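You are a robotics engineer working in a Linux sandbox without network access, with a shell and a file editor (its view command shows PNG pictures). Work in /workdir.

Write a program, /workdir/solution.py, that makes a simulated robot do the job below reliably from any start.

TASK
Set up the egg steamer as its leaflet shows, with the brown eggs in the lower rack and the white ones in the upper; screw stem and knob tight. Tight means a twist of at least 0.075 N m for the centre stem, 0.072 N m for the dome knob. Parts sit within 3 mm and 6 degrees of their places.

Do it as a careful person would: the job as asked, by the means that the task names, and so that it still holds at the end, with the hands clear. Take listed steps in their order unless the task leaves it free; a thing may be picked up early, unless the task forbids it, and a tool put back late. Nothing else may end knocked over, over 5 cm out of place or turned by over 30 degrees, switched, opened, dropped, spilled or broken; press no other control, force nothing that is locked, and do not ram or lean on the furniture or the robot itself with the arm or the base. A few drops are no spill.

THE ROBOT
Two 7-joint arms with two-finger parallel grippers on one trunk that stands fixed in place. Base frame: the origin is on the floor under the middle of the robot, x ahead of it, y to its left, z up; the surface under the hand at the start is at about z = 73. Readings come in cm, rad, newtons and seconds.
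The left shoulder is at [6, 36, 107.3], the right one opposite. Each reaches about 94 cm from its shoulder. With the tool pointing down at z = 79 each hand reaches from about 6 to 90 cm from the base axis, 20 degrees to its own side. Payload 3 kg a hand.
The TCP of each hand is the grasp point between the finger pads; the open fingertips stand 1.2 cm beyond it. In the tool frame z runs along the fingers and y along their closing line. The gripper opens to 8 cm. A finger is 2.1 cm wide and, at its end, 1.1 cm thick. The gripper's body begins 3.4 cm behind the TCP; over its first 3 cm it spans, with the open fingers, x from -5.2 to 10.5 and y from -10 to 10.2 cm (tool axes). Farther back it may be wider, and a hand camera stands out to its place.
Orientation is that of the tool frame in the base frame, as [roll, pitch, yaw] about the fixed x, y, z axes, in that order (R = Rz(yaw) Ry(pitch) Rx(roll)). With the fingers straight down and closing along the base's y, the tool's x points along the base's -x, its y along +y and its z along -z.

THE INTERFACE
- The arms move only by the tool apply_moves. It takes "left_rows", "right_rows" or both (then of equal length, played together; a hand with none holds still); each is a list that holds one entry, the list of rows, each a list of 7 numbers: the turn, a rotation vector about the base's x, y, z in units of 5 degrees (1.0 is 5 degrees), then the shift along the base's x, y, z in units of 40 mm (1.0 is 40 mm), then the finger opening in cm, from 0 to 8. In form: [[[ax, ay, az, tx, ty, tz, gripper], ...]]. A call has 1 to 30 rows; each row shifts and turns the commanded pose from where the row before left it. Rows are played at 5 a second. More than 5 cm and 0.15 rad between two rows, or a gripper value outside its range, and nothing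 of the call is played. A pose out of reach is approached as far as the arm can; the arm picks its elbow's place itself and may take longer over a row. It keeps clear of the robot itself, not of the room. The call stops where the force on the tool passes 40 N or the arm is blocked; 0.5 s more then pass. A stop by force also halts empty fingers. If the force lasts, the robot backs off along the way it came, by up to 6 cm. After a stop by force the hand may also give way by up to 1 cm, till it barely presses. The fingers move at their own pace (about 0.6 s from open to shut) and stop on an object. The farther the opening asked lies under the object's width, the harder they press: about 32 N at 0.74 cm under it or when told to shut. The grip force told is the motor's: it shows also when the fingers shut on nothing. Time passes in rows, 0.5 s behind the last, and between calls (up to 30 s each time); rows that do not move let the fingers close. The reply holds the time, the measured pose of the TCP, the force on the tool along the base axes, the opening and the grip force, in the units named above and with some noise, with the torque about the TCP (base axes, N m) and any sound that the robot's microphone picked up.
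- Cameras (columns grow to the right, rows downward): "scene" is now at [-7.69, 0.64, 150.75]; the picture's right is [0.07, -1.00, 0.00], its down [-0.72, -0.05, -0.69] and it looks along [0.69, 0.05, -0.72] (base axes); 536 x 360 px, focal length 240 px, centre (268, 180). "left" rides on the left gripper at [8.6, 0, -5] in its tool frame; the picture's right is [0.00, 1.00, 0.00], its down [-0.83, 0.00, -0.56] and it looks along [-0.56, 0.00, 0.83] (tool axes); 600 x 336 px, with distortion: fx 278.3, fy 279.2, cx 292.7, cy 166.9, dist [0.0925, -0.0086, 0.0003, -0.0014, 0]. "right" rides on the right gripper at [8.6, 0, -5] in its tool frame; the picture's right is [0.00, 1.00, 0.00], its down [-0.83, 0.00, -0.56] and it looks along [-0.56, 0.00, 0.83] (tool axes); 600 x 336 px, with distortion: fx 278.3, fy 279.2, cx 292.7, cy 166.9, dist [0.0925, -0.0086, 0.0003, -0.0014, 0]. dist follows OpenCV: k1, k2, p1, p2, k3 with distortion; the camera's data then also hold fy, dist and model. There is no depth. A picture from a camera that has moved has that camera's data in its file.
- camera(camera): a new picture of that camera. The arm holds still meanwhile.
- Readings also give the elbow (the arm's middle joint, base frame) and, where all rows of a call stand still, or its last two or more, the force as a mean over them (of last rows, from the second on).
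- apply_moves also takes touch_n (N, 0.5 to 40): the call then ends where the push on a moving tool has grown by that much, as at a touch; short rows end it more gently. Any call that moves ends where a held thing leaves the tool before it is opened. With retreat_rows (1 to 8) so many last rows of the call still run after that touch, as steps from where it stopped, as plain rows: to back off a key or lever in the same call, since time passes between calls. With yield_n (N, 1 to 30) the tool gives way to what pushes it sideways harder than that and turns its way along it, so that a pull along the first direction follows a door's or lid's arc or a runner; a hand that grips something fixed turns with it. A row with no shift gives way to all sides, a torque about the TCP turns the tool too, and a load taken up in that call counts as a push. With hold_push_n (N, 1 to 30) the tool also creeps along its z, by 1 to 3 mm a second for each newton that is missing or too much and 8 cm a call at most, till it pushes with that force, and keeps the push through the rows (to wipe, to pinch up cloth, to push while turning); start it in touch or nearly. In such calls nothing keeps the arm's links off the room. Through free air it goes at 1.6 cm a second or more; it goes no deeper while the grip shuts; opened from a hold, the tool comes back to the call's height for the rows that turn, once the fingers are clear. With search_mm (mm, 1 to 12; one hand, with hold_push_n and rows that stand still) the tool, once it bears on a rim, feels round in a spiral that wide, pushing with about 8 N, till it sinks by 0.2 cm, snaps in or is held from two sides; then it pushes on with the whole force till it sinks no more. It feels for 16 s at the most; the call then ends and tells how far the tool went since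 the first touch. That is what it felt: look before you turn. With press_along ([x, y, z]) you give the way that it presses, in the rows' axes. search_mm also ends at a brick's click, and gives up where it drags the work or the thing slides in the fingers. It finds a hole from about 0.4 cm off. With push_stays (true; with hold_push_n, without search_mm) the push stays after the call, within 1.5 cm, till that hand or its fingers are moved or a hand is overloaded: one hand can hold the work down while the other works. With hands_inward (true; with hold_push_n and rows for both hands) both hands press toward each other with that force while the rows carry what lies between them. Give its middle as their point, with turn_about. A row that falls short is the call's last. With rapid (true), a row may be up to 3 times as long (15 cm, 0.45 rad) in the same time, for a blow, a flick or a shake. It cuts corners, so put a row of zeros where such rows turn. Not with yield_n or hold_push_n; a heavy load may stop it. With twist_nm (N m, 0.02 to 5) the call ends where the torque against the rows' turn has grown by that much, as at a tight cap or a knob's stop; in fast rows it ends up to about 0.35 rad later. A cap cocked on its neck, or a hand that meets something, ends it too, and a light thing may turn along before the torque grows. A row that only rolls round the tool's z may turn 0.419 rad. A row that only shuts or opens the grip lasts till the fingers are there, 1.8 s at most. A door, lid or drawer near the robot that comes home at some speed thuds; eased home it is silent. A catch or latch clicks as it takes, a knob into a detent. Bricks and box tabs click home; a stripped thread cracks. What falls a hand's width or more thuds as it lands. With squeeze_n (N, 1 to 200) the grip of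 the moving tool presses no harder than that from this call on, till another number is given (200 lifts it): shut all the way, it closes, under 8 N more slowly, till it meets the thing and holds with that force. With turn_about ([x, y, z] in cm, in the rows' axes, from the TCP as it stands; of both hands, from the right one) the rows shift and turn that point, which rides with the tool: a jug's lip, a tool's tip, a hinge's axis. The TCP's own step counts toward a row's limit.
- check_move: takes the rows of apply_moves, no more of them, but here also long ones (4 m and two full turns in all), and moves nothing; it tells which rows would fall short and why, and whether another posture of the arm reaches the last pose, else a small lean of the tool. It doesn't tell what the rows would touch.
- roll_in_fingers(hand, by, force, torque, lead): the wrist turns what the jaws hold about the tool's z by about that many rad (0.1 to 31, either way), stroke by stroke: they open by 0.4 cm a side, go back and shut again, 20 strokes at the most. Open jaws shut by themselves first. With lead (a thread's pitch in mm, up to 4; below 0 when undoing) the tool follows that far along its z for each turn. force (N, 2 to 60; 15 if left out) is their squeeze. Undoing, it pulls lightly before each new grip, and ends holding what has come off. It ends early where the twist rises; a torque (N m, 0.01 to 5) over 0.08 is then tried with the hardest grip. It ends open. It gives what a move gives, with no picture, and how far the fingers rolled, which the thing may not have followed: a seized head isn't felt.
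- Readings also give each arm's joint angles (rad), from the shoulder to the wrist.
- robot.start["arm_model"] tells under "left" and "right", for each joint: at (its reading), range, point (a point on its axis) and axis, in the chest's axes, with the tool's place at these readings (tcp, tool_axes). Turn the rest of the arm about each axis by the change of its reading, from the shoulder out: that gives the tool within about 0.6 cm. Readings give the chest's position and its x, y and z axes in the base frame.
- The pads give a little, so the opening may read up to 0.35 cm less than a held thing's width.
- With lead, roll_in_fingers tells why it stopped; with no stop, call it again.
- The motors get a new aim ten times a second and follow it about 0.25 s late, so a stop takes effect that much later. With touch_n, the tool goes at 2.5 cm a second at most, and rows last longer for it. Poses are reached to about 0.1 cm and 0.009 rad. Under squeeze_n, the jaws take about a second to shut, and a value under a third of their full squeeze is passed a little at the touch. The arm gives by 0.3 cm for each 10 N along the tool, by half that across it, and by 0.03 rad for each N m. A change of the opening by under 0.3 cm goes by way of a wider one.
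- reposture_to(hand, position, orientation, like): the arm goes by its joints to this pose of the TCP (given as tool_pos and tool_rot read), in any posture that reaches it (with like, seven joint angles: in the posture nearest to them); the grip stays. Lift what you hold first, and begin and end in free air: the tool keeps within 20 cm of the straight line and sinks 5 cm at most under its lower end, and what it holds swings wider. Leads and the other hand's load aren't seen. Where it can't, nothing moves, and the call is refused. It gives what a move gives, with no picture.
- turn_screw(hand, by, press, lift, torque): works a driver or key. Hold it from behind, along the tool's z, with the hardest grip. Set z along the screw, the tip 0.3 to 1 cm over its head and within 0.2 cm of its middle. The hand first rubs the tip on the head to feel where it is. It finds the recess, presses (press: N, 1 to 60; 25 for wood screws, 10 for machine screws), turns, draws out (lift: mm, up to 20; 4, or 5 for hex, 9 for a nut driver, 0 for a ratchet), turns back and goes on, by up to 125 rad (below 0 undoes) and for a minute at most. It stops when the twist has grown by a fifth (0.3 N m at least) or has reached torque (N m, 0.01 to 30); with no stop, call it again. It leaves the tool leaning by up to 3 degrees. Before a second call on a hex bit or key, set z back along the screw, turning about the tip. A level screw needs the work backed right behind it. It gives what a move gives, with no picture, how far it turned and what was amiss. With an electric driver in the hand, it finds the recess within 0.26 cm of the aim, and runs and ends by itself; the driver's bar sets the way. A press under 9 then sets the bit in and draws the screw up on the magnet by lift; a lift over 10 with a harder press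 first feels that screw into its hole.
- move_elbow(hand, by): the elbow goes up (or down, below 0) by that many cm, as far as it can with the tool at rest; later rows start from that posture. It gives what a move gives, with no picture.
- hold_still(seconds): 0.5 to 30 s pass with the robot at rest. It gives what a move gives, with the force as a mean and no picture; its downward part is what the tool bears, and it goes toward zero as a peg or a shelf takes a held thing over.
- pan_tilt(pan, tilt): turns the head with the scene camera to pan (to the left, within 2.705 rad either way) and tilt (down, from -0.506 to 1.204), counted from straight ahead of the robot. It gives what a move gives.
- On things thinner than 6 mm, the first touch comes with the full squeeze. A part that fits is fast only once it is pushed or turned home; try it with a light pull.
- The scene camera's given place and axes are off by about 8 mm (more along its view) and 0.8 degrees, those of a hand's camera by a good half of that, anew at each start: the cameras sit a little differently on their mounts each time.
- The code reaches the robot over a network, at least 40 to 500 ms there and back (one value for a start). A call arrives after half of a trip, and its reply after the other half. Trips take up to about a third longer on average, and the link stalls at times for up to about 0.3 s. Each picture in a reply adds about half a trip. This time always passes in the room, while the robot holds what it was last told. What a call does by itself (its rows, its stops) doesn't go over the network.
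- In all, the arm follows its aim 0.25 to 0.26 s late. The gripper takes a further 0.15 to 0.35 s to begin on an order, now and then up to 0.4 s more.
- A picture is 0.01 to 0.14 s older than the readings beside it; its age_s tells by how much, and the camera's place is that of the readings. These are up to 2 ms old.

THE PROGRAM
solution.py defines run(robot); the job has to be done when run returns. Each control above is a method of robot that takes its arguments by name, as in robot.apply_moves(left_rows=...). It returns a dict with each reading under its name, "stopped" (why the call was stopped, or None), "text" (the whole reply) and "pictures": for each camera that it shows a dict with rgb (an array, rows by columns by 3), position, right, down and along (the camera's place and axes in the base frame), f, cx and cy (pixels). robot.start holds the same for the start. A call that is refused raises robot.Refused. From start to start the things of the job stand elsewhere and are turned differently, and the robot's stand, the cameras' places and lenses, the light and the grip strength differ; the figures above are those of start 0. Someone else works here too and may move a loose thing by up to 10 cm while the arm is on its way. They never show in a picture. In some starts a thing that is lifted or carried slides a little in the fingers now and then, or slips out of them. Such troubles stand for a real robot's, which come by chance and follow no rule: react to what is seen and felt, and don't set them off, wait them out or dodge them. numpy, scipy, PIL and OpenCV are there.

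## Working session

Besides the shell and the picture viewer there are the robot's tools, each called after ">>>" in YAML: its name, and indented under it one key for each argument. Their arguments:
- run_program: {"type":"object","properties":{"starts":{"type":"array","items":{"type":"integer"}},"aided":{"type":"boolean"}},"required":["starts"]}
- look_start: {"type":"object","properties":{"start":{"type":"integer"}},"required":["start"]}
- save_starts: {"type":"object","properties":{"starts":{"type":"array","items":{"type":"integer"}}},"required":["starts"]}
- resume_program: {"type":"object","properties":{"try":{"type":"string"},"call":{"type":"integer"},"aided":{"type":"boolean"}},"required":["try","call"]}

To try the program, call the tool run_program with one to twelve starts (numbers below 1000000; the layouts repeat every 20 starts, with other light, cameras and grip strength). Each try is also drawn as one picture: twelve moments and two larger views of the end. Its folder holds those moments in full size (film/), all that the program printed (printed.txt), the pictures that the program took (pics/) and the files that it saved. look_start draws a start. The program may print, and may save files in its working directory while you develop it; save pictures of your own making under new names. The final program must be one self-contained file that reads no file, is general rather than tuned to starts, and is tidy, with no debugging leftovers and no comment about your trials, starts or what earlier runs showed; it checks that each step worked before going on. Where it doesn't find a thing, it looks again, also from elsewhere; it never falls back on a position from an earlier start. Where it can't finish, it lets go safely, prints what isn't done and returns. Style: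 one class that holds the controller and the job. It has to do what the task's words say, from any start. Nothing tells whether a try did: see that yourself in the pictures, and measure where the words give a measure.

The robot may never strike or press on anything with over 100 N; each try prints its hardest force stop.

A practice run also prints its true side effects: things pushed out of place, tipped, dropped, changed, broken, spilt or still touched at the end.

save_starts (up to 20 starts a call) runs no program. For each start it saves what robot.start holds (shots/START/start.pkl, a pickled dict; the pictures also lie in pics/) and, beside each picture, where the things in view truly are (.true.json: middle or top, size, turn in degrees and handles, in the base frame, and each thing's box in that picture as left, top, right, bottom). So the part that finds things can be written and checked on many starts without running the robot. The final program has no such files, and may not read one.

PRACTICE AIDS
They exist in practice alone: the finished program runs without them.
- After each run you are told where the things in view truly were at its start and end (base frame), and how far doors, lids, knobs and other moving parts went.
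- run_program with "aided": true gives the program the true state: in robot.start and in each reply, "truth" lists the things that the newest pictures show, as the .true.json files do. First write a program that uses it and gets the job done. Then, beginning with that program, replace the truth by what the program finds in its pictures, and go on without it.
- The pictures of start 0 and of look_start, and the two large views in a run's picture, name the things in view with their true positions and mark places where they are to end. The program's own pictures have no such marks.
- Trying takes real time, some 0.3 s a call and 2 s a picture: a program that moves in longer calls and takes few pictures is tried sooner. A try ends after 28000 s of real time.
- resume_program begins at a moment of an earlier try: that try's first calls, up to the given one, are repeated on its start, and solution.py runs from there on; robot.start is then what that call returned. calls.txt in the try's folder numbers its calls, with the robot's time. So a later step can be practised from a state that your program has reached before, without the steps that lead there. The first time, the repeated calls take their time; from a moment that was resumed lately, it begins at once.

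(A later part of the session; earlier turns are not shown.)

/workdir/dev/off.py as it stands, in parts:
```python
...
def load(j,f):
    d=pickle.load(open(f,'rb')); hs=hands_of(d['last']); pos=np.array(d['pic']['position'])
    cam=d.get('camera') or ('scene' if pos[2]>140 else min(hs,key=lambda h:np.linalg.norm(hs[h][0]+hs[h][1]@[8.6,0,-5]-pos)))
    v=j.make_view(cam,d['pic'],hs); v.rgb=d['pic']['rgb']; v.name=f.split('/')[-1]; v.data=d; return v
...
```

```bash
cd /workdir && cat src/b_vision.py && cat dev/off.py dev/t1.py dev/lib.py dev/mk.sh dev/mont.py
```

```text
class SteamerJob:
    """The controller and the job."""

    # ------------------------------------------------------------------ pictures

    def make_view(self, camera, picture, hands):
        """A picture with its tones and its camera; hands lists each hand's place, axes and opening."""
        rgb = picture['rgb'].astype(np.float32)
        pixels = rgb[::4, ::4].reshape(-1, 3)
        pixels = pixels[(pixels.min(axis=1) > 20) & (pixels.max(axis=1) < 245)]
        grey = np.median(pixels / pixels.mean(axis=1, keepdims=True), axis=0)
        red, green, blue = cv2.split(cv2.GaussianBlur(rgb / (255 * grey).astype(np.float32), (0, 0), 0.6))
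        light = (red + green + blue) / 3
        axes = np.array([picture['right'], picture['down'], picture['along']], float).T
        return Record(camera=camera, hands=hands, place=np.array(picture['position'], float),
                      axes=Rotation.from_matrix(axes).as_matrix(), size=np.array(light.shape[::-1]),
                      focal=np.array([picture['f'], picture.get('fy', picture['f'])], float),
                      centre=np.array([picture['cx'], picture['cy']], float),
                      lens=np.array(picture.get('dist', np.zeros(5)), float),
                      tones=[1.5 * green - blue - 0.5 * red, red - 0.5 * (green + blue), light, -light, light])

    def eye(self, view):
        """Place and axes of a view's camera, with the error of its mount taken out."""
        mount = self.mounts[view.camera]
        return view.place + view.axes @ mount[:3], view.axes @ turn(mount[3:])

    def project(self, view, points):
        """Pixels of points; those outside the lens's field land far off the picture."""
        place, axes = self.eye(view)
        local = (points - place) @ axes
        depth = np.maximum(local[..., 2], 1e-3)
        x, y = (np.clip(local[..., k] / depth, -2, 2) for k in (0, 1))
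        k1, k2, p1, p2, k3 = view.lens
        square = x * x + y * y
        gain = 1 + square * (k1 + square * (k2 + square * k3))
        bent = np.stack([x * gain + 2 * p1 * x * y + p2 * (square + 2 * x * x),
                         y * gain + 2 * p2 * x * y + p1 * (square + 2 * y * y)], axis=-1)
        return bent * view.focal + view.centre

    def in_picture(self, view, pixels, margin=3):
        return np.all((pixels > margin) & (pixels < view.size - 1 - margin), axis=-1)

    def hidden_by_hands(self, view, points):
        eye = self.eye(view)[0]
        hidden = np.zeros(len(points), bool)
        for hand, (place, axes, opening) in view.hands.items():
            boxes = np.concatenate([finger_boxes(opening), HAND_BOXES[:2 if hand == view.camera else None]])
            hidden |= hidden_by_boxes((points - place) @ axes, (eye - place) @ axes, boxes)
        return hidden

    def visible_outline(self, view, part, others):
        """The outline points that a view can see: places, pixels, outward normals in the picture, tones."""
        eye = self.eye(view)[0]
        points, tangents, outward, tones = outline(part, eye, view.focal[0])
        normals = unit(np.cross(tangents, eye - points))
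        normals *= np.sign(np.sum(normals * outward, axis=1, keepdims=True))
        pixels = self.project(view, points)
        seen = self.in_picture(view, pixels)
        beside = (points + 0.07 * normals + 0.2 * unit(eye - points))[seen]
        seen[seen] = ~(hidden_by_parts(beside, eye, others) | self.hidden_by_hands(view, beside))
        points, pixels = points[seen], pixels[seen]
        along = unit(self.project(view, points + 0.01 * tangents[seen]) - pixels)
        across = along[:, ::-1] * [1, -1]
        away = self.project(view, points + 0.01 * normals[seen]) - pixels
        return points, pixels, across * np.sign(np.sum(across * away, axis=1, keepdims=True)), tones[seen]

    def find_edges(self, view, pixels, normals, tones, reach):
        """For each outline point the offset (px) of the best edge along its normal, and its strength."""
        steps = np.arange(-reach - 1, reach + 1.01, 0.5)
        profiles = np.zeros((len(pixels), len(steps)), np.float32)
        for tone in np.unique(tones):
            rows = tones == tone
            for slide in (-1.2, 0, 1.2):
                spots = (pixels[rows] + slide * normals[rows, ::-1] * [1, -1])[:, None] \
                    + steps[:, None] * normals[rows, None]
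                profiles[rows] += cv2.remap(view.tones[tone], spots.astype(np.float32), None, cv2.INTER_CUBIC,
                                            borderMode=cv2.BORDER_REPLICATE) / 3
        fall = profiles[:, :-2] - profiles[:, 2:]
        fall[tones == ANY] = np.abs(fall[tones == ANY])
        before, middle, after = fall[:, :-2], fall[:, 1:-1], fall[:, 2:]
        offsets = steps[2:-2]
        merit = np.sqrt(np.clip(middle, 0, 0.15)) * np.exp(-(offsets / reach) ** 2) \
            * ((middle >= before) & (middle > after) & (middle > 0.01))
        at = np.arange(len(pixels)), merit.argmax(axis=1)
        nudge = 0.25 * (before[at] - after[at]) / np.minimum(before[at] - 2 * middle[at] + after[at], -1e-6)
        return offsets[at[1]] + nudge.clip(-0.5, 0.5), middle[at] * (merit[at] > 0)

    def fit(self, views, groups, others=(), reaches=(5, 3.5, 2.5, 2, 2), calibrate=False):
        """Move groups of parts till their outlines lie on the edges in the views.

        Each group is a list of parts that move as one, with the spread (three shifts in cm, three turns
        in degrees, base axes) that is likely for it. With calibrate the cameras' mounts are fitted too.
        Each part is left with how many of its outline points were in sight and what share met an edge.
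        """
        everything = [part for parts, _ in groups for part in parts]
        everything += [part for part in others if not any(part is known for known in everything)]
        cameras = sorted({view.camera for view in views}) if calibrate else []
        spread = np.concatenate([spread for _, spread in groups] + [[0.5] * 3 + [0.6] * 3] * len(cameras))
        spread = spread * np.tile([1, 1, 1] + [np.radians(1)] * 3, len(spread) // 6)
        moved = np.concatenate([np.zeros(6 * len(groups))] + [self.mounts[camera] for camera in cameras])
        for reach in reaches:
            rows, gaps, weights, owners = [np.zeros((0, len(spread)))], [[]], [[]], []
            pivots = [parts[0].pos + 3 * parts[0].rot[:, 2] for parts, _ in groups]
            for view in views:
                place, axes = self.eye(view)
                for index, (parts, _) in enumerate(groups):
                    for part in parts:
                        if part.kind in ('cup', 'holder'):
                            continue
                        points, pixels, normals, tones = self.visible_outline(view, part, everything)
                        if not len(points):
                            continue
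                        gap, strength = self.find_edges(view, pixels, normals, tones, reach)
                        pull = np.stack([np.sum((self.project(view, points + 0.01 * axis) - pixels) * normals, axis=1)
                                         for axis in np.eye(3)], axis=1) / 0.01
                        row = np.zeros((len(points), len(spread)))
                        row[:, 6 * index:6 * index + 6] = np.hstack([pull, np.cross(points - pivots[index], pull)])
                        if calibrate:
                            at = 6 * (len(groups) + cameras.index(view.camera))
                            row[:, at:at + 6] = -np.hstack([pull @ axes, np.cross(points - place, pull) @ axes])
                        rows.append(row)
                        gaps.append(gap)
                        weights.append(np.minimum(strength / 0.05, 1))
                        owners += [id(part)] * len(points)
            rows, gaps, weights, owners = *map(np.concatenate, (rows, gaps, weights)), np.array(owners)
            step, stiffness = np.zeros(len(spread)), 1 / np.maximum(spread, 1e-5) ** 2
            for width in np.geomspace(reach, max(0.2 * reach, 0.45), 6):
                weighted = rows.T * (weights / (1 + ((gaps - rows @ step) / width) ** 2) ** 2)
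                step = np.linalg.solve(weighted @ rows + np.diag(stiffness), weighted @ gaps - stiffness * moved)
            moved += step
            met = (weights > 0) & (np.abs(gaps - rows @ step) < 0.9)
            for (parts, _), pivot, change in zip(groups, pivots, step.reshape(-1, 6)):
                for part in parts:
                    part.pos = pivot + change[:3] + turn(change[3:]) @ (part.pos - pivot)
                    part.rot = turn(change[3:]) @ part.rot
                    mine = owners == id(part)
                    part.sighted, part.share = int(np.sum(mine)), np.sum(met & mine) / max(np.sum(mine), 1)
            for camera, mount in zip(cameras, moved[6 * len(groups):].reshape(-1, 6)):
                self.mounts[camera] = mount.copy()

    def edge_maps(self, view, tone):
        """For each of 16 directions, how well an edge of that tone falls off toward it near each pixel."""
        cache = view.__dict__.setdefault('maps', {})
        if tone not in cache:
            slope_x, slope_y = (-cv2.Sobel(view.tones[tone], cv2.CV_32F, *order, scale=1 / 8)
                                for order in ((1, 0), (0, 1)))
            size = np.hypot(slope_x, slope_y) + 1e-6
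            strength = np.clip((size - 0.006) / (0.015 if tone >= LIGHT else 0.025), 0, 1)
            maps = []
            for angle in np.arange(16) * np.pi / 8:
                agree = (slope_x * float(np.cos(angle)) + slope_y * float(np.sin(angle))) / size
                agree = np.clip(((np.abs(agree) if tone == ANY else agree) - 0.8) / 0.16, 0, 1)
                maps.append(cv2.GaussianBlur(strength * agree, (0, 0), 0.8))
            cache[tone] = (255 * np.array(maps)).astype(np.uint8)
        return cache[tone]

    def match_map(self, views, sample, centre, half, step):
        """How well a part like sample matches the views at each spot of a grid round centre."""
        tile = 24
        counts = [int(np.ceil(2 * side / step / tile)) for side in half]
        xs, ys = (middle + step * (np.arange(count * tile) - count * tile / 2) for middle, count in zip(centre, counts))
        total, sighted = np.zeros((2, len(xs), len(ys)))
        for view, i, j in ((v, i, j) for v in views for i in range(counts[0]) for j in range(counts[1])):
            cell = np.s_[i * tile:(i + 1) * tile, j * tile:(j + 1) * tile]
            spots = np.stack(np.meshgrid(xs[cell[0]], ys[cell[1]], sample.pos[2], indexing='ij'), axis=-1)
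            spots = spots.reshape(-1, 1, 3)
            shown = self.in_picture(view, self.project(view, spots[:, 0] + 2 * UP), -20)
            if not shown.any():
                continue
            part = Record(kind=sample.kind, rot=sample.rot, pos=spots[shown, 0].mean(axis=0))
            wide = Record(**{**vars(view), 'hands': {}, 'size': view.size + 600, 'centre': view.centre + 300})
            points, _, normals, tones = self.visible_outline(wide, part, [part])
            if len(points) < 8:
                continue
            chosen = np.linspace(0, len(points) - 1, min(len(points), 90)).astype(int)
            points, normals, tones = points[chosen], normals[chosen], tones[chosen]
            pixels = self.project(view, points - part.pos + spots)
            inside = self.in_picture(view, pixels, 1)
            column, row = np.moveaxis(np.rint(pixels).astype(int) * inside[..., None], -1, 0)
            way = np.rint(np.arctan2(normals[:, 1], normals[:, 0]) * 8 / np.pi).astype(int) % 16
            match = np.zeros(inside.shape)
            for tone in np.unique(tones):
                mine = tones == tone
                match[:, mine] = self.edge_maps(view, tone)[way[mine], row[:, mine], column[:, mine]] / 255
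            inside &= ~self.hand_mask(view)[row, column]
            total[cell] += (match * inside).mean(axis=1).reshape(tile, tile)
            sighted[cell] += inside.mean(axis=1).reshape(tile, tile)
        return xs, ys, total / (np.maximum(sighted, 0.6) + 0.1)

    def hand_mask(self, view):
        """The pixels that a hand's own fingers cover."""
        if not hasattr(view, 'mask'):
            mask = np.zeros(view.size[::-1], np.uint8)
            if view.camera in view.hands:
                place, axes, opening = view.hands[view.camera]
                for box in finger_boxes(opening):
                    corners = np.stack(np.meshgrid(*box.T), axis=-1).reshape(-1, 3)
                    pixels = self.project(view, place + corners @ axes.T)
                    cv2.fillConvexPoly(mask, cv2.convexHull(pixels.astype(np.int32)), 1)
            view.mask = mask > 0
        return view.mask

    def candidates(self, views, kind, height, centre, half, count):
        """The best matches for an upright part whose foot is at that height, best first."""
        step = 0.3 if views[0].camera != 'scene' else 0.45
        xs, ys, match = self.match_map(views, new_part(kind, [0, 0, height]), centre, half, step)
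        found = []
        for _ in range(count):
            i, j = np.unravel_index(match.argmax(), match.shape)
            part = new_part(kind, [xs[i], ys[j], height])
            part.match = match[i, j]
            found.append(part)
            match[np.hypot(xs[:, None] - xs[i], ys - ys[j]) < 3.0] = 0
        return found

"""offline helpers"""
import pickle,glob,json,sys,time,numpy as np,cv2
src=''.join(open(f).read() for f in sorted(glob.glob('/workdir/src/[a-y]_*.py')))
exec(compile(src,'src','exec'))
np.set_printoptions(precision=3,suppress=True,linewidth=200)
def job():
    j=SteamerJob.__new__(SteamerJob); j.mounts={c:np.zeros(6) for c in('left','right','scene')}; return j
def hands_of(l):
    return {h:(np.array(l[h+'_tool_pos'],float),Rotation.from_euler('xyz',l[h+'_tool_rot']).as_matrix(),l[h+'_width']) for h in('left','right')}
def load(j,f):
    d=pickle.load(open(f,'rb')); hs=hands_of(d['last']); pos=np.array(d['pic']['position'])
    cam=d.get('camera') or ('scene' if pos[2]>140 else min(hs,key=lambda h:np.linalg.norm(hs[h][0]+hs[h][1]@[8.6,0,-5]-pos)))
    v=j.make_view(cam,d['pic'],hs); v.rgb=d['pic']['rgb']; v.name=f.split('/')[-1]; v.data=d; return v
KIND={'steamer base':'base','egg rack':'rack','brown egg':'brown','white egg':'white','riser ring':'riser','steamer dome':'dome','centre stem':'stem','dome knob':'knob'}
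def layout():
    P=[new_part('base',[69,4.5,74.2]),new_part('stem',[70,19.5,74.5]),new_part('knob',[59,19.5,74.2]),new_part('riser',[72.6,36,74.2]),new_part('dome',[55.4,36,74.2]),new_part('rack',[55.6,-28.3,74.2]),new_part('rack',[72.4,-28.3,74.2])]
    O=[new_part('holder',[70,19.5,74.2])]
    for k,y in(('brown',-8.9),('white',-15.7)):
        for x in(53.5,60.5,67.5,74.5): P.append(new_part(k,[x,y,74.6])); O.append(new_part('cup',[x,y,74.2]))
    return P,O
def draw(j,v,parts,others=(),sc=2,reach=2):
    im=cv2.resize(np.ascontiguousarray(v.rgb[:,:,::-1]),None,fx=sc,fy=sc,interpolation=cv2.INTER_CUBIC)
    for p in parts:
        if p.kind in('cup','holder'): continue
        P,px,n,t=j.visible_outline(v,p,list(parts)+list(others))
        if not len(P): continue
        g,s=j.find_edges(v,px,n,t,reach)
        for q,gg,ss in zip(px,g,s):
            col=(255,0,255) if ss==0 else (0,255,0) if abs(gg)<.9 else (0,0,255)
            cv2.circle(im,tuple(np.rint(((q+.5)*sc-.5)*16).astype(int)),14,col,-1,cv2.LINE_AA,4)
    if v.camera!='scene': im=np.ascontiguousarray(im[::-1,::-1])
    cv2.putText(im,v.name,(4,14),0,.5,(0,0,255),1)
    return im
def mont(ims,cols=2,out='/workdir/dev/v.png'):
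    H=max(i.shape[0] for i in ims);W=max(i.shape[1] for i in ims)
    ims=[np.pad(i,((0,H-i.shape[0]),(0,W-i.shape[1]),(0,0))) for i in ims]
    while len(ims)%cols: ims.append(ims[0]*0)
    cv2.imwrite(out,np.vstack([np.hstack(ims[i:i+cols]) for i in range(0,len(ims),cols)]))
def tilt(p): return np.degrees(np.arccos(np.clip(p.rot[2,2],-1,1)))
def yaw(p): return np.degrees(np.arctan2(p.rot[1,0],p.rot[0,0]))
from off import *
j=job()
fs=sorted(glob.glob('../runs/005_start0/c[lr]?.pkl'))+[f for f in sorted(glob.glob('../runs/004_start0/*.pkl')) if 'grip' not in f]
V=[load(j,f) for f in fs]
P,O=layout()
t=time.time()
j.fit(V,[([p],[1e-4]*6) for p in P],O,reaches=(8,6,4,3,2,2),calibrate=True)
print(time.time()-t,j.mounts)
pickle.dump(j.mounts,open('m0.pkl','wb'))
for p in P: print(p.kind,p.pos,p.sighted,round(p.share,2))
mont([draw(j,v,P,O,sc=1.5) for v in V if v.name[:-4] in('cl0','cr0','base_obl','base_side','rack_obl','egg_side')])
import numpy as np, cv2, pickle
from scipy.spatial.transform import Rotation as Rot
DOWN = np.array([[-1.,0,0],[0,1,0],[0,0,-1]])
def Rz(d): return Rot.from_euler('z',d,degrees=True).as_matrix()
def Ry(d): return Rot.from_euler('y',d,degrees=True).as_matrix()
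def Rx(d): return Rot.from_euler('x',d,degrees=True).as_matrix()
class B:
    def __init__(s, robot):
        s.r=robot; s.last=robot.start
        s.p={h:np.array(robot.start[h+'_tool_pos'],float) for h in('left','right')}
        s.R={h:Rot.from_euler('xyz',robot.start[h+'_tool_rot']).as_matrix() for h in('left','right')}
        s.g={h:min(8.,max(0,robot.start[h+'_width'])) for h in ('left','right')}
        s.n=0; s.q=True
    def meas(s,h):
        return np.array(s.last[h+'_tool_pos'],float),Rot.from_euler('xyz',s.last[h+'_tool_rot']).as_matrix()
    def go(s,h,p=None,R=None,g=None,step=3.0,astep=0.12,still=0,show=True,**kw):
        p=s.p[h] if p is None else np.array(p,float); R=s.R[h] if R is None else R
        g=s.g[h] if g is None else g
        d=p-s.p[h]; rv=Rot.from_matrix(R@s.R[h].T).as_rotvec()
        n=int(max(1,np.ceil(np.linalg.norm(d)/step),np.ceil(np.linalg.norm(rv)/astep)))
        rows=[list(np.degrees(rv)/5/n)+list(d/4/n)+[g] for _ in range(n)]+[[0]*6+[g]]*still
        s.g[h]=g
        for i in range(0,len(rows),30):
            s.last=s.r.apply_moves(**{h+'_rows':[[[float(x) for x in r] for r in rows[i:i+30]]]},**kw)
            if s.last['stopped']: break
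        if s.last['stopped'] or (not kw and np.linalg.norm(s.meas(h)[0]-p)>0.8): s.p[h],s.R[h]=s.meas(h)
        else: s.p[h],s.R[h]=p,R
        if show: s.show(h)
        return s.last
    def show(s,h,tag=''):
        l=s.last
        ex=[x for x in l['text'].split('\n') if not x.startswith(('left_','right_','chest','head','clock')) and 'joints allow' not in x and not (l['stopped'] and l['stopped'] in x)]
        print(tag,h[0],'t',l['clock'],'p',l[h+'_tool_pos'],'dr',np.degrees(Rot.from_matrix(s.meas(h)[1]@s.R[h].T).as_rotvec()).round(1),'F',l[h+'_force'],'M',l[h+'_moment'],'w',l[h+'_width'],l[h+'_finger_force'],'q',np.round(l[h+'_joint angles'],1) if s.q else '',(l['stopped'] or '')[:110],ex or '')
    def pic(s,c,name=None):
        r=s.r.camera(camera=c)
        pic=r['pictures'][c]
        s.n+=1
        name=name or f'p{s.n}'
        pickle.dump(dict(pic=pic,reply={k:v for k,v in r.items() if k!='pictures'},last={k:v for k,v in s.last.items() if k!='pictures'}),open(f'{name}.pkl','wb'))
        return pic
    def campose(s,target,dist,R):
        along=R@np.array([-0.5626,0,0.8268])
        cam=np.array(target,float)-dist*along
        return cam-R@np.array([8.6,0,-5])
    def exact(s,h,p,R=None,g=None,tol=0.04,**kw):
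        """go there and trim out the residual error"""
        R=s.R[h] if R is None else R; p=np.array(p,float)
        s.go(h,p,R,g,still=1,show=False,**kw)
        for i in range(3):
            m,Rm=s.meas(h); e=p-m; er=Rot.from_matrix(R@Rm.T)
            if np.linalg.norm(e)<tol and er.magnitude()<0.003: break
            s.go(h,s.p[h]+e,er.as_matrix()@s.R[h],still=1,show=False)
        s.show(h,f'exact{i}')
    def call(s,h,name,**kw):
        s.last=getattr(s.r,name)(**kw); s.p[h],s.R[h]=s.meas(h); s.show(h,name); return s.last
    def truth(s,*names):
        r=s.r.camera(camera='scene')
        for t in r.get('truth',[]):
            if any(n in t['name'] for n in names): print('    T',t['name'],t['centre'],'yaw',t['yaw'],'tilt',t['tilt'],t['foot_top_z'])
    def view(s,h,name,T,d,yaw,tilt):
        R=Rz(yaw)@Ry(-tilt)@DOWN
        s.go(h,s.campose(T,d,R),R,still=2)
        return s.pic(h,name)
#!/bin/bash
cat /workdir/dev/lib.py $1 > /workdir/solution.py
import sys,cv2,numpy as np,pickle
# usage: mont.py out scale cols files...
out,sc,cols=sys.argv[1],float(sys.argv[2]),int(sys.argv[3])
ims=[]
for f in sys.argv[4:]:
    crop=None
    if ':' in f: f,c=f.split(':'); crop=[int(x) for x in c.split(',')]
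    im=pickle.load(open(f,'rb'))['pic']['rgb'][:,:,::-1] if f.endswith('pkl') else cv2.imread(f)
    if im.shape[:2]==(336,600): im=im[::-1,::-1]
    if crop: im=im[crop[1]:crop[3],crop[0]:crop[2]]
    im=cv2.resize(im,None,fx=sc,fy=sc,interpolation=cv2.INTER_CUBIC)
    cv2.putText(im,f.split('/')[-1],(4,14),0,0.5,(0,0,255),1)
    ims.append(im)
H=max(i.shape[0] for i in ims);W=max(i.shape[1] for i in ims)
ims=[np.pad(i,((0,H-i.shape[0]),(0,W-i.shape[1]),(0,0))) for i in ims]
while len(ims)%cols: ims.append(ims[0]*0)
cv2.imwrite(out,np.vstack([np.hstack(ims[i:i+cols]) for i in range(0,len(ims),cols)]))
```

View /workdir/start0/pics/000_scene.png

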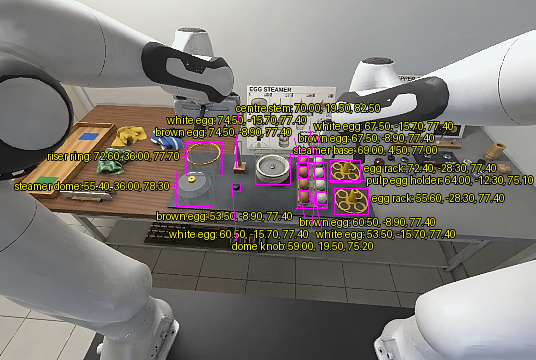

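View /workdir/dev/v.png

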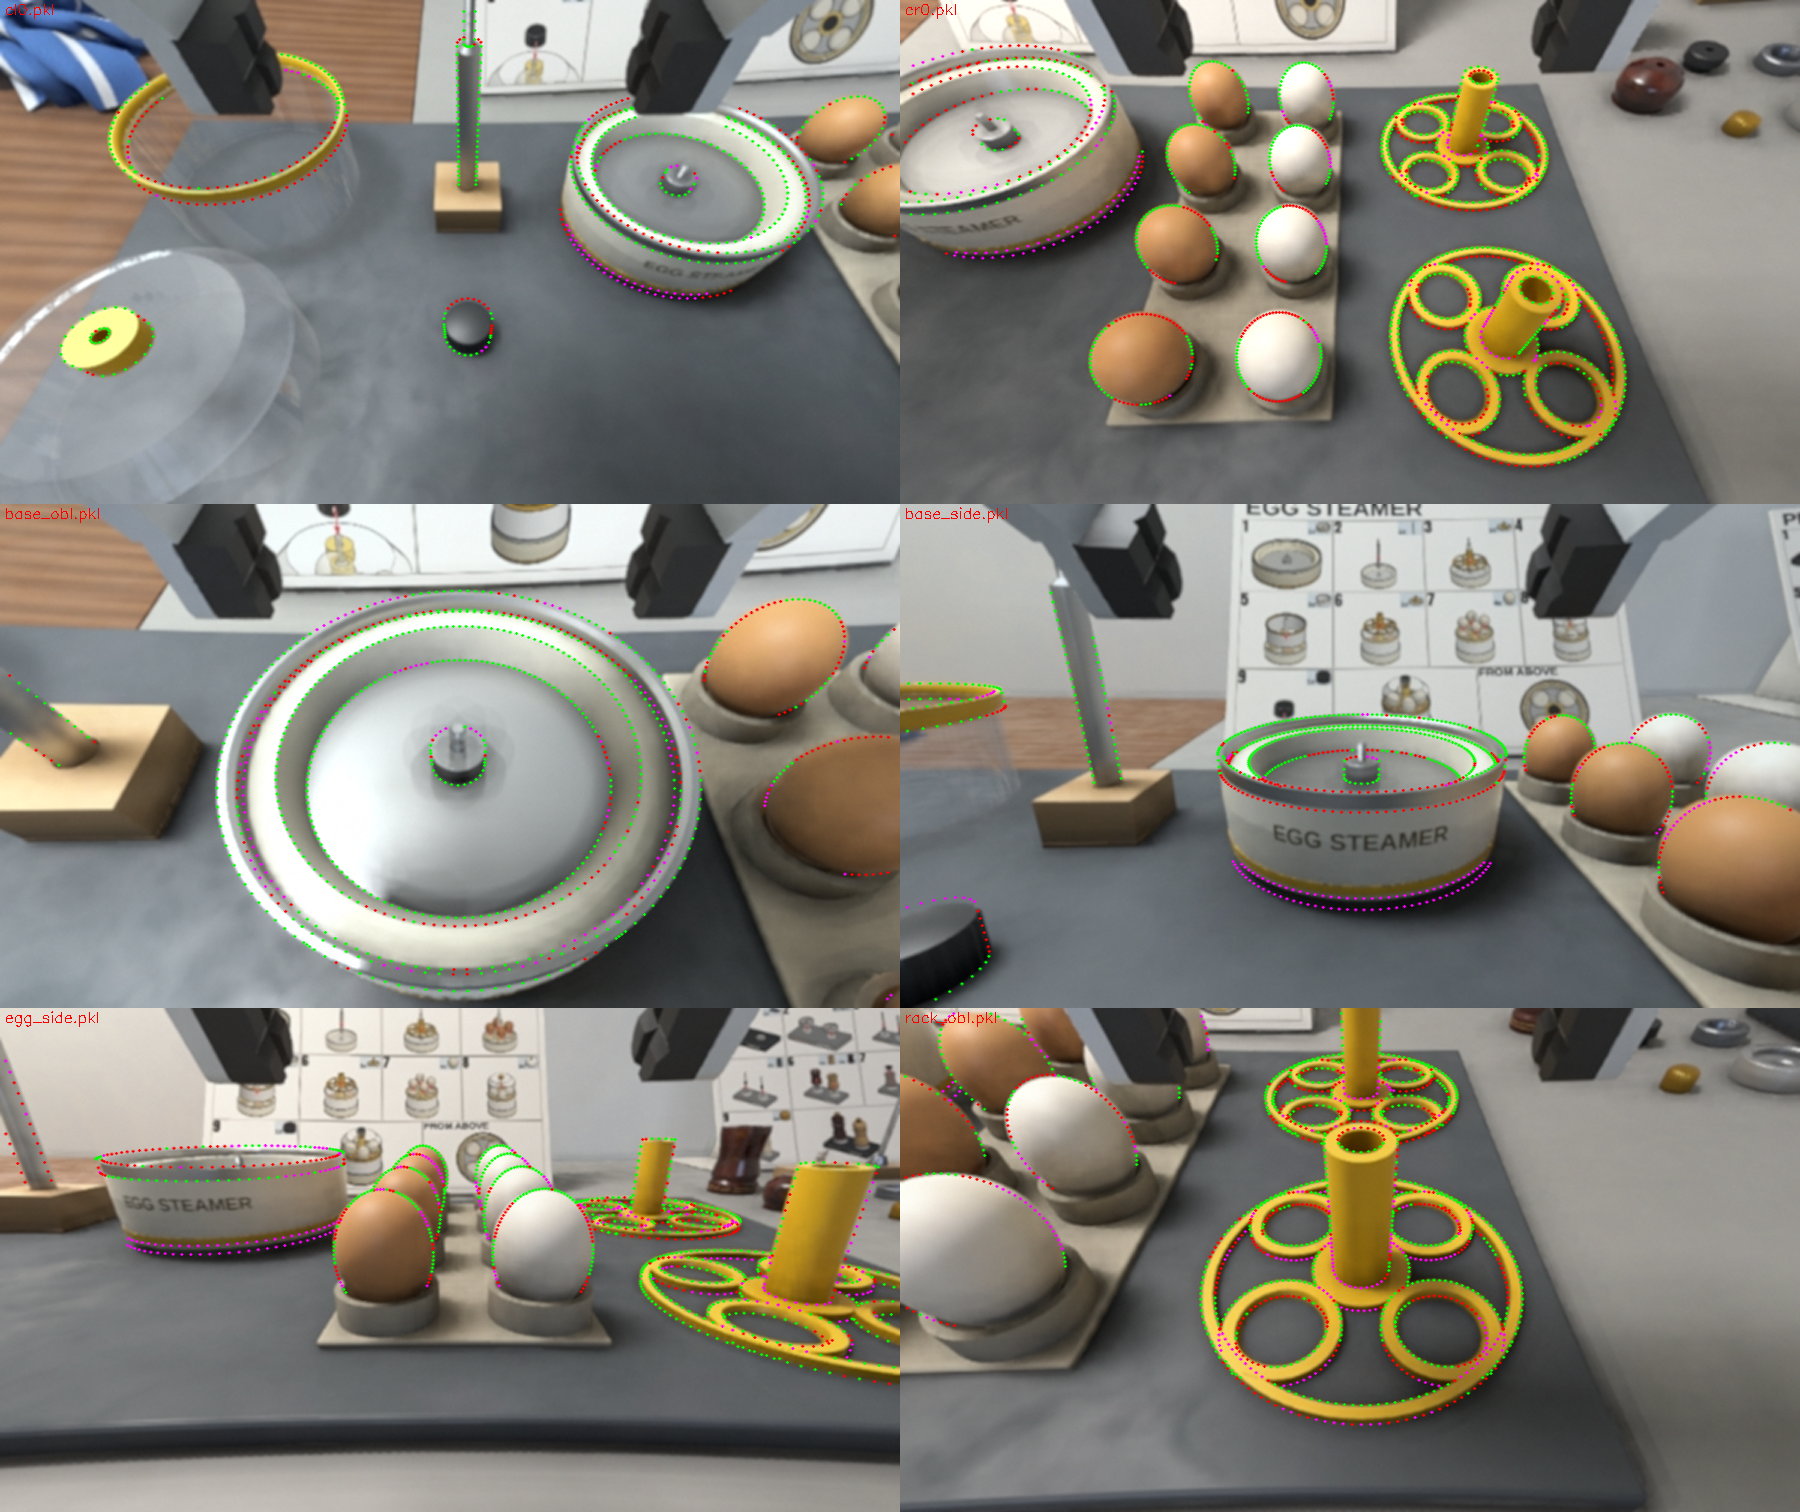

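```bash
cd /workdir && cat dev/e3.py dev/e4.py dev/e5.py dev/e6.py dev/e7.py dev/e8.py dev/e13.py; ls runs; python -c "
import json;d=json.load(open('shots/0/pics/000_scene.true.json'));print(json.dumps(d)[:2500])"
```

```text
def run(robot):
    b=B(robot)
    h='left'
    b.go('right',[55,-28,102])
    b.go(h,[62,22,102])
    for i,(yaw,tilt,d) in enumerate([(0,0,30),(-60,-10,30),(-60,-34,28),(0,-34,28),(60,-34,28),(60,-10,30)]):
        b.view(h,f'cl{i}',[64,20,76],d,yaw,tilt)
    b.go(h,[66,24,100],DOWN)
    for i,(yaw,tilt,d) in enumerate([(0,0,28),(-60,-10,28),(-60,-34,26),(0,-34,26),(60,-34,26),(60,-10,28)]):
        b.view('right',f'cr{i}',[62,-20,76],d,yaw,tilt)
    b.go('right',[60,-24,100],Rz(90)@DOWN)
    b.view('right','r0',[69,4.5,82],26,75,25)
    b.exact(h,[70,19.5,93],DOWN,g=4)
    b.exact(h,[70,19.5,87.6],step=1.5)
    b.go(h,g=0,still=3,squeeze_n=25)
    b.go(h,b.p[h]+[0,0,7],step=1)
    b.exact(h,[69,4.5,94.6],step=2)
    b.pic(h,'held_l'); b.pic('right','held_r'); b.truth('stem','base')
    b.go(h,b.p[h]+[0,0,-4],step=0.25,touch_n=4)
    b.pic('right','down_r'); b.truth('stem','base')
    for i in range(3):
        r=b.call(h,'roll_in_fingers',hand=h,by=12,force=15,torque=0.1,lead=1.0)
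        b.pic('right',f'roll{i}'); b.truth('stem','base')
        print(r['text'][-300:])
def TR(yaw,tilt): return Rz(yaw)@Ry(-tilt)@DOWN
def run(robot):
    b=B(robot)
    h='left'
    b.go('right',[55,-28,102])
    b.exact(h,[70,19.5,93],DOWN,g=4)
    b.exact(h,[70,19.5,87.6],step=1.5)
    b.go(h,g=0,still=3,squeeze_n=25)
    b.go(h,b.p[h]+[0,0,7],step=1)
    b.exact(h,[69,4.5,94.2],step=2)
    b.truth('stem','base')
    b.go(h,b.p[h]+[0,0,-4],step=0.25,touch_n=4)
    b.truth('stem','base')
    for i in range(3):
        r=b.call(h,'roll_in_fingers',hand=h,by=25,force=15,torque=0.1,lead=1.0)
        b.truth('stem','base')
    b.go(h,g=4,squeeze_n=200)
    b.go(h,b.p[h]+[0,0,8])
    b.go(h,[60,30,100],DOWN)
def run(robot):
    b=B(robot); b.q=False
    h='right'
    p=np.array([60,-24,95.])
    b.go(h,p,DOWN)
    for i in range(3): 
        b.last=robot.hold_still(seconds=0.5); b.show(h,'still')
    for d in ([.05,0,0],[.05,0,0],[.05,0,0],[-.05,0,0],[-.05,0,0],[-.05,0,0],[0,.1,0],[0,-.1,0],[0,0,0],[0,0,0]):
        b.go(h,b.p[h]+d,show=False); print(d,(b.p[h]-p).round(2),(b.meas(h)[0]-p).round(2))
    h='left'
    b.go(h,g=0,still=4,squeeze_n=60)
    R0=b.meas(h)[1]
    for i in range(26):
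        b.go(h,R=Rz(-4 if i<12 else -10)@b.R[h],still=5,show=False)
        l=b.last
        print(i,np.degrees(Rot.from_matrix(b.meas(h)[1]@R0.T).as_rotvec()).round(1),l['left_moment'],l['left_finger_force'],[x for x in l['text'].split('\n') if not x.startswith(('left_','right_','chest','head','clock')) and 'joints allow' not in x], [t['yaw'] for t in robot.camera(camera='scene')['truth'] if 'stem' in t['name'] and 'hold' not in t['name'] or 'base' in t['name']] if i%2==0 else '')
    print(b.last['text'])
    print(robot.hold_still(seconds=2)['text'])
def TR(yaw,tilt): return Rz(yaw)@Ry(-tilt)@DOWN
def run(robot):
    b=B(robot)
    h='right'
    R=TR(45,50); z=R[:,2]
    hub=np.array([55.6,-28.3,79.9])
    b.go(h,hub-6*z+[0,0,6],R,g=5)
    b.exact(h,hub-4*z,R)
    b.pic(h,'pre')
    b.exact(h,hub-0.3*z,step=1)
    b.go(h,g=0,still=3,squeeze_n=25)
    b.truth('rack')
    b.go(h,b.p[h]+[0,0,3],step=1)
    b.go(h,b.p[h]+[0,0,19],step=2)
    b.truth('rack')
    over=np.array([69,4.5,101.9])-0.3*z
    b.exact(h,over,step=2)
    b.view('left','l0',[69,4.5,90],32,-60,30)
    b.pic(h,'held'); b.truth('rack','stem')
    b.go(h,b.p[h]+[0,0,-7],step=0.5,touch_n=4)
    b.truth('rack','stem','base')
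    b.go(h,b.p[h]+[0,0,-11],step=0.5,touch_n=4)
    b.pic('left','l1'); b.truth('rack','stem','base')
    b.go(h,g=4.5,still=2,squeeze_n=200)
    b.go(h,b.p[h]-5*z,step=1)
    b.truth('rack','stem','base')
    b.go(h,b.p[h]+[-4,-6,8])
    b.go(h,[58,-20,98],DOWN)
def TR(yaw,tilt): return Rz(yaw)@Ry(-tilt)@DOWN
def near(b,p,name='egg'):
    r=b.r.camera(camera='scene')
    for t in r.get('truth',[]):
        if name in t['name'] and np.linalg.norm(np.array(t['centre'])-p)<3 or ('white' in t['name'] and t['centre'][2]<79 and t['centre'][1]!=-15.7): print('    T',t['name'],t['centre'],'yaw',t['yaw'],'tilt',t['tilt'],t['foot_top_z'])
def egg(b,h,src,yaw0,az,yaw1,z0,tag):
    R=TR(yaw0,22); z=R[:,2]
    e=np.array([src[0],src[1],77.4])
    b.go(h,e+[0,0,12],R,g=5.4,show=False)
    b.go(h,e-0.3*z+[0,0,4],show=False)
    b.go(h,e-0.3*z,step=1,show=False)
    b.go(h,g=0,still=3,squeeze_n=10,show=False)
    b.go(h,b.p[h]+[0,0,2],step=1,show=False)
    b.go(h,b.p[h]+[0,0,z0+7-79.4],step=2,show=False)
    R=TR(yaw1,22); z=R[:,2]
    a=np.radians(az); d=np.array([np.cos(a),np.sin(a),0])
    t=np.array([69,4.5,z0])+4.28*d
    if abs(az)<90 and h=='left': b.go(h,[60,14,z0+7],TR(-60,22),show=False)
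    b.go(h,t-0.3*z+[0,0,7]+3*d,R,show=False)
    b.go(h,t-0.3*z+[0,0,5],R,show=False)
    b.exact(h,t-0.3*z+[0,0,1.0],R,step=1.5)
    b.pic(h,tag)
    b.go(h,b.p[h]+[0,0,-2],step=0.15,touch_n=2)
    near(b,t)
    b.go(h,g=5.0,still=2,show=False)
    b.go(h,b.p[h]-5*z+[0,0,2],step=1.5,show=False)
    near(b,t)
    b.go(h,b.p[h]+[0,0,5]+4*d,show=False)
    b.go(h,[58,26 if h=='left' else -24,98],TR(-30 if h=='left' else 30,0),show=False)
def run(robot):
    b=B(robot)
    b.go('left',[56,20,100],DOWN,show=False)
    b.go('right',[60,-32,100],DOWN,show=False)
    egg(b,'left',(53.5,-8.9),0,45,-115,81.2,'e1')
    egg(b,'right',(74.5,-8.9),90,-45,115,81.2,'e2')
    b.go('right',[60,-32,100],DOWN,show=False)
    egg(b,'left',(60.5,-8.9),0,135,-45,81.2,'e3')
    egg(b,'right',(67.5,-8.9),90,-135,45,81.2,'e4')
    b.go('right',[60,-32,100],DOWN,show=False)
    h='left'
    R=TR(-45,47); z=R[:,2]; y=R[:,1]
    g=np.array([72.6,36,81.5])+7.3*y
    b.go(h,g-3*z+[0,0,8],R,g=3)
    b.exact(h,g+[0,0,3],R); b.pic(h,'ring_pre')
    b.exact(h,g,R,step=1)
    b.go(h,g=0,still=3,squeeze_n=25); b.truth('ring')
    b.go(h,b.p[h]+[0,0,2],step=0.5); b.truth('ring')
    b.go(h,b.p[h]+[0,0,20],step=2); b.truth('ring')
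    g=np.array([69,4.5,103.5])+7.3*y
    b.go(h,g,step=2)
    b.exact(h,g-[0,0,10],step=1); b.truth('ring'); b.pic(h,'ring_held')
    b.view('right','ring_side',[69,4.5,84],30,60,20)
    b.go(h,b.p[h]+[0,0,-8],step=0.3,touch_n=3); b.truth('ring','base'); b.pic('right','ring_down')
    b.go(h,g=2.5,still=2); b.truth('ring','base')
    b.go(h,b.p[h]+[0,0,3]-1*z,step=1)
    b.go(h,b.p[h]-6*z+[0,0,6]); b.truth('ring','base')
    b.go(h,[58,26,100],DOWN)
def TR(yaw,tilt): return Rz(yaw)@Ry(-tilt)@DOWN
def run(robot):
    b=B(robot); b.q=False
    h='left'
    b.go('left',[55,8,98],DOWN,g=4,show=False)
    R=TR(90,56)
    b.go('right',b.campose([55,8,100],24,R),R,still=2,show=False); b.pic('right','fa')
    b.go('left',[55,2,98],TR(-90,0),still=2,show=False); b.pic('right','fb')
    b.go('left',[55,4,98],TR(-50,0),g=8,still=2,show=False); b.pic('right','fc')
    b.go('left',[55,4,98],TR(-90,80),g=4,still=2,show=False); b.pic('right','fd')
    b.go('right',[55,-28,102],DOWN,show=False)
    b.go('left',[60,25,100],DOWN,show=False)
    for th,dz,off in [(0,-0.5,0),(0,-2.4,0),(45,-0.5,0),(38,-1.3,0.6),(38,-0.8,0.6),(41,-0.9,0.3)]:
        t=[t for t in robot.camera(camera='scene')['truth'] if 'ring' in t['name']][0]
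        c=np.array(t['centre'][:2]+[81.3])
        R=TR(-45,th); z=R[:,2]; y=R[:,1]
        g=c+7.2*y+[0,0,dz]-off*z
        b.go(h,g+[0,0,6],R,g=2.4,show=False)
        b.go(h,g,R,step=1,show=False,still=1)
        b.go(h,g=0,still=3,squeeze_n=200)
        b.go(h,b.p[h]+[0,0,4],step=0.5,show=False); print(th,dz,off); b.truth('ring')
        b.go(h,b.p[h]+[0,3,3],show=False); b.go(h,b.p[h]-[0,3,3],show=False)
        r=robot.hold_still(seconds=10); print(r['left_mean force'],r['left_moment'],r['left_width']); b.truth('ring')
        b.go(h,g,step=0.5,show=False)
        b.go(h,g=2.4,still=3,show=False); b.go(h,g+[0,0,6],show=False)
def TR(yaw,tilt): return Rz(yaw)@Ry(-tilt)@DOWN
def run(robot):
    b=B(robot)
    b.go('right',[55,-36,102],DOWN,show=False)
    h='left'
    b.go(h,[55.4,36,90],DOWN,g=5,show=False)
    b.exact(h,[55.4,36,82.6],step=1.5)
    b.go(h,g=0,still=3,squeeze_n=25); b.truth('steamer dome')
    b.go(h,b.p[h]+[0,0,3],step=1,show=False)
    b.go(h,b.p[h]+[0,0,20],step=2,show=False); b.pic(h,'dome_own')
    b.exact(h,[69,4.5,105.6],step=2)
    b.exact(h,[69,4.5,98],step=1); b.truth('steamer dome')
    b.view('right','dome_side',[69,4.5,92],34,60,25); b.pic(h,'dome_own2')
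    for dx in (0.45,0.3,0.15):
        b.exact(h,[69+dx,4.5,97],step=1)
        b.go(h,b.p[h]+[0,0,-3.5],step=0.15,touch_n=3); b.truth('steamer dome','base')
        b.go(h,[69+dx,4.5,97],step=0.5,show=False)
    b.exact(h,[69,4.5,97],step=1)
    b.go(h,b.p[h]+[0,0,-3.5],step=0.15,touch_n=3); b.truth('steamer dome'); b.pic('right','dome_side2'); b.pic(h,'dome_own3')
    b.go(h,g=4.5,still=2,show=False); b.go(h,b.p[h]+[0,0,6],show=False); b.truth('steamer dome','ring'); b.pic(h,'dome_done')
    b.go(h,[59,19.5,100],g=5,show=False)
    b.go(h,[59,19.5,80],show=False)
    b.exact(h,[59,19.5,75.7],step=1)
    b.go(h,g=0,still=3,squeeze_n=20); b.truth('knob')
    b.go(h,b.p[h]+[0,0,3],step=1,show=False)
    b.go(h,b.p[h]+[0,0,20],step=2,show=False); b.pic(h,'knob_own')
    b.exact(h,[69,4.5,98],step=2); b.truth('knob'); b.pic(h,'knob_own2'); b.pic('right','knob_side')
    for dx in (0.45,0.3,0.15,0):
        b.exact(h,[69+dx,4.5,97],step=1)
        b.go(h,b.p[h]+[0,0,-2.5],step=0.1,touch_n=3); b.truth('knob')
        if dx: b.go(h,[69+dx,4.5,97],step=0.5,show=False)
    for i in range(3):
        r=b.call(h,'roll_in_fingers',hand=h,by=25,force=15,torque=0.11,lead=1.0); print(r['text'][-300:])
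        b.truth('knob','base','stem')
        if 'rose' in r['text']: break
    b.go(h,g=5,still=2); b.go(h,b.p[h]+[0,0,6]); b.pic('right','knob_done'); b.pic('left','knob_done2')
002_start15
003_start0
004_start0
005_start0
006_start0
007_start0
008_start0
009_start0
010_start0
011_start0
012_start0
013_start1
013_start10
013_start11
013_start12
013_start2
013_start3
013_start4
013_start5
013_start6
013_start7
013_start8
013_start9
014_start0
015_start12
015_start3
015_start5
016_start5
017_start0
018_start0
{"time_s": 0.0, "things": [{"name": "steamer base", "centre": [69.0, 4.5, 77.0], "size": [15.2, 15.2, 5.7], "yaw": -90.0, "tilt": 0, "foot_top_z": [74.2, 79.9], "box": [255, 153, 290, 184]}, {"name": "egg rack", "centre": [72.4, -28.3, 77.4], "size": [13.2, 13.2, 6.4], "yaw": -90.0, "tilt": 0, "foot_top_z": [74.2, 80.6], "box": [330, 160, 360, 182]}, {"name": "brown egg", "centre": [53.5, -8.9, 77.4], "size": [4.2, 4.2, 5.6], "yaw": -90.0, "tilt": 0, "foot_top_z": [74.6, 80.2], "box": [299, 191, 310, 203]}, {"name": "brown egg", "centre": [60.5, -8.9, 77.4], "size": [4.2, 4.2, 5.6], "yaw": -90.0, "tilt": 0, "foot_top_z": [74.6, 80.2], "box": [299, 178, 309, 190]}, {"name": "brown egg", "centre": [67.5, -8.9, 77.4], "size": [4.2, 4.2, 5.6], "yaw": -90.0, "tilt": 0, "foot_top_z": [74.6, 80.2], "box": [298, 166, 308, 178]}, {"name": "brown egg", "centre": [74.5, -8.9, 77.4], "size": [4.2, 4.2, 5.6], "yaw": -90.0, "tilt": 0, "foot_top_z": [74.6, 80.2], "box": [298, 156, 308, 166]}, {"name": "egg rack", "centre": [55.6, -28.3, 77.4], "size": [13.2, 13.2, 6.4], "yaw": -90.0, "tilt": 0, "foot_top_z": [74.2, 80.6], "box": [334, 188, 368, 214]}, {"name": "white egg", "centre": [53.5, -15.7, 77.4], "size": [4.2, 4.2, 5.6], "yaw": -90.0, "tilt": 0, "foot_top_z": [74.6, 80.2],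 "box": [316, 192, 327, 204]}, {"name": "white egg", "centre": [60.5, -15.7, 77.4], "size": [4.2, 4.2, 5.6], "yaw": -90.0, "tilt": 0, "foot_top_z": [74.6, 80.2], "box": [315, 179, 325, 191]}, {"name": "white egg", "centre": [67.5, -15.7, 77.4], "size": [4.2, 4.2, 5.6], "yaw": -90.0, "tilt": 0, "foot_top_z": [74.6, 80.2], "box": [314, 167, 324, 178]}, {"name": "white egg", "centre": [74.5, -15.7, 77.4], "size": [4.2, 4.2, 5.6], "yaw": -90.0, "tilt": 0, "foot_top_z": [74.6, 80.2], "box": [313, 156, 323, 167]}, {"name": "riser ring", "centre": [72.6, 36.0, 77.7], "size": [15.0, 15.0, 7.1], "yaw": -90.0, "tilt": 0, "foot_top_z": [74.2, 81.3], "box": [186, 142, 222, 175]}, {"name": "steamer dome", "centre": [55.4, 36.0, 78.3], "size": [14.3, 14.3, 8.3], "yaw": -90.0, "tilt": 0, "foot_top_z": [74.2, 82.5], "box": [176, 171, 213, 206]}, {"name": "centre stem", "centre": [70.0, 19.5, 82.5], "size": [1.4, 1.4, 16.1], "yaw": -90.0, "tilt": 0, "foot_top_z": [74.5, 90.6], "box": [236, 141, 241, 167]}, {"name": "dome knob", "centre": [59.0, 19.5, 75.2], "size": [3.2, 3.0, 2.0], "yaw": -90.0, "tilt": 0, "foot_top_z": [74.2, 76.2], "box": [232, 183, 240, 191]}, {"name": "pulp egg holder", "centre": [64.0, -12.3
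```

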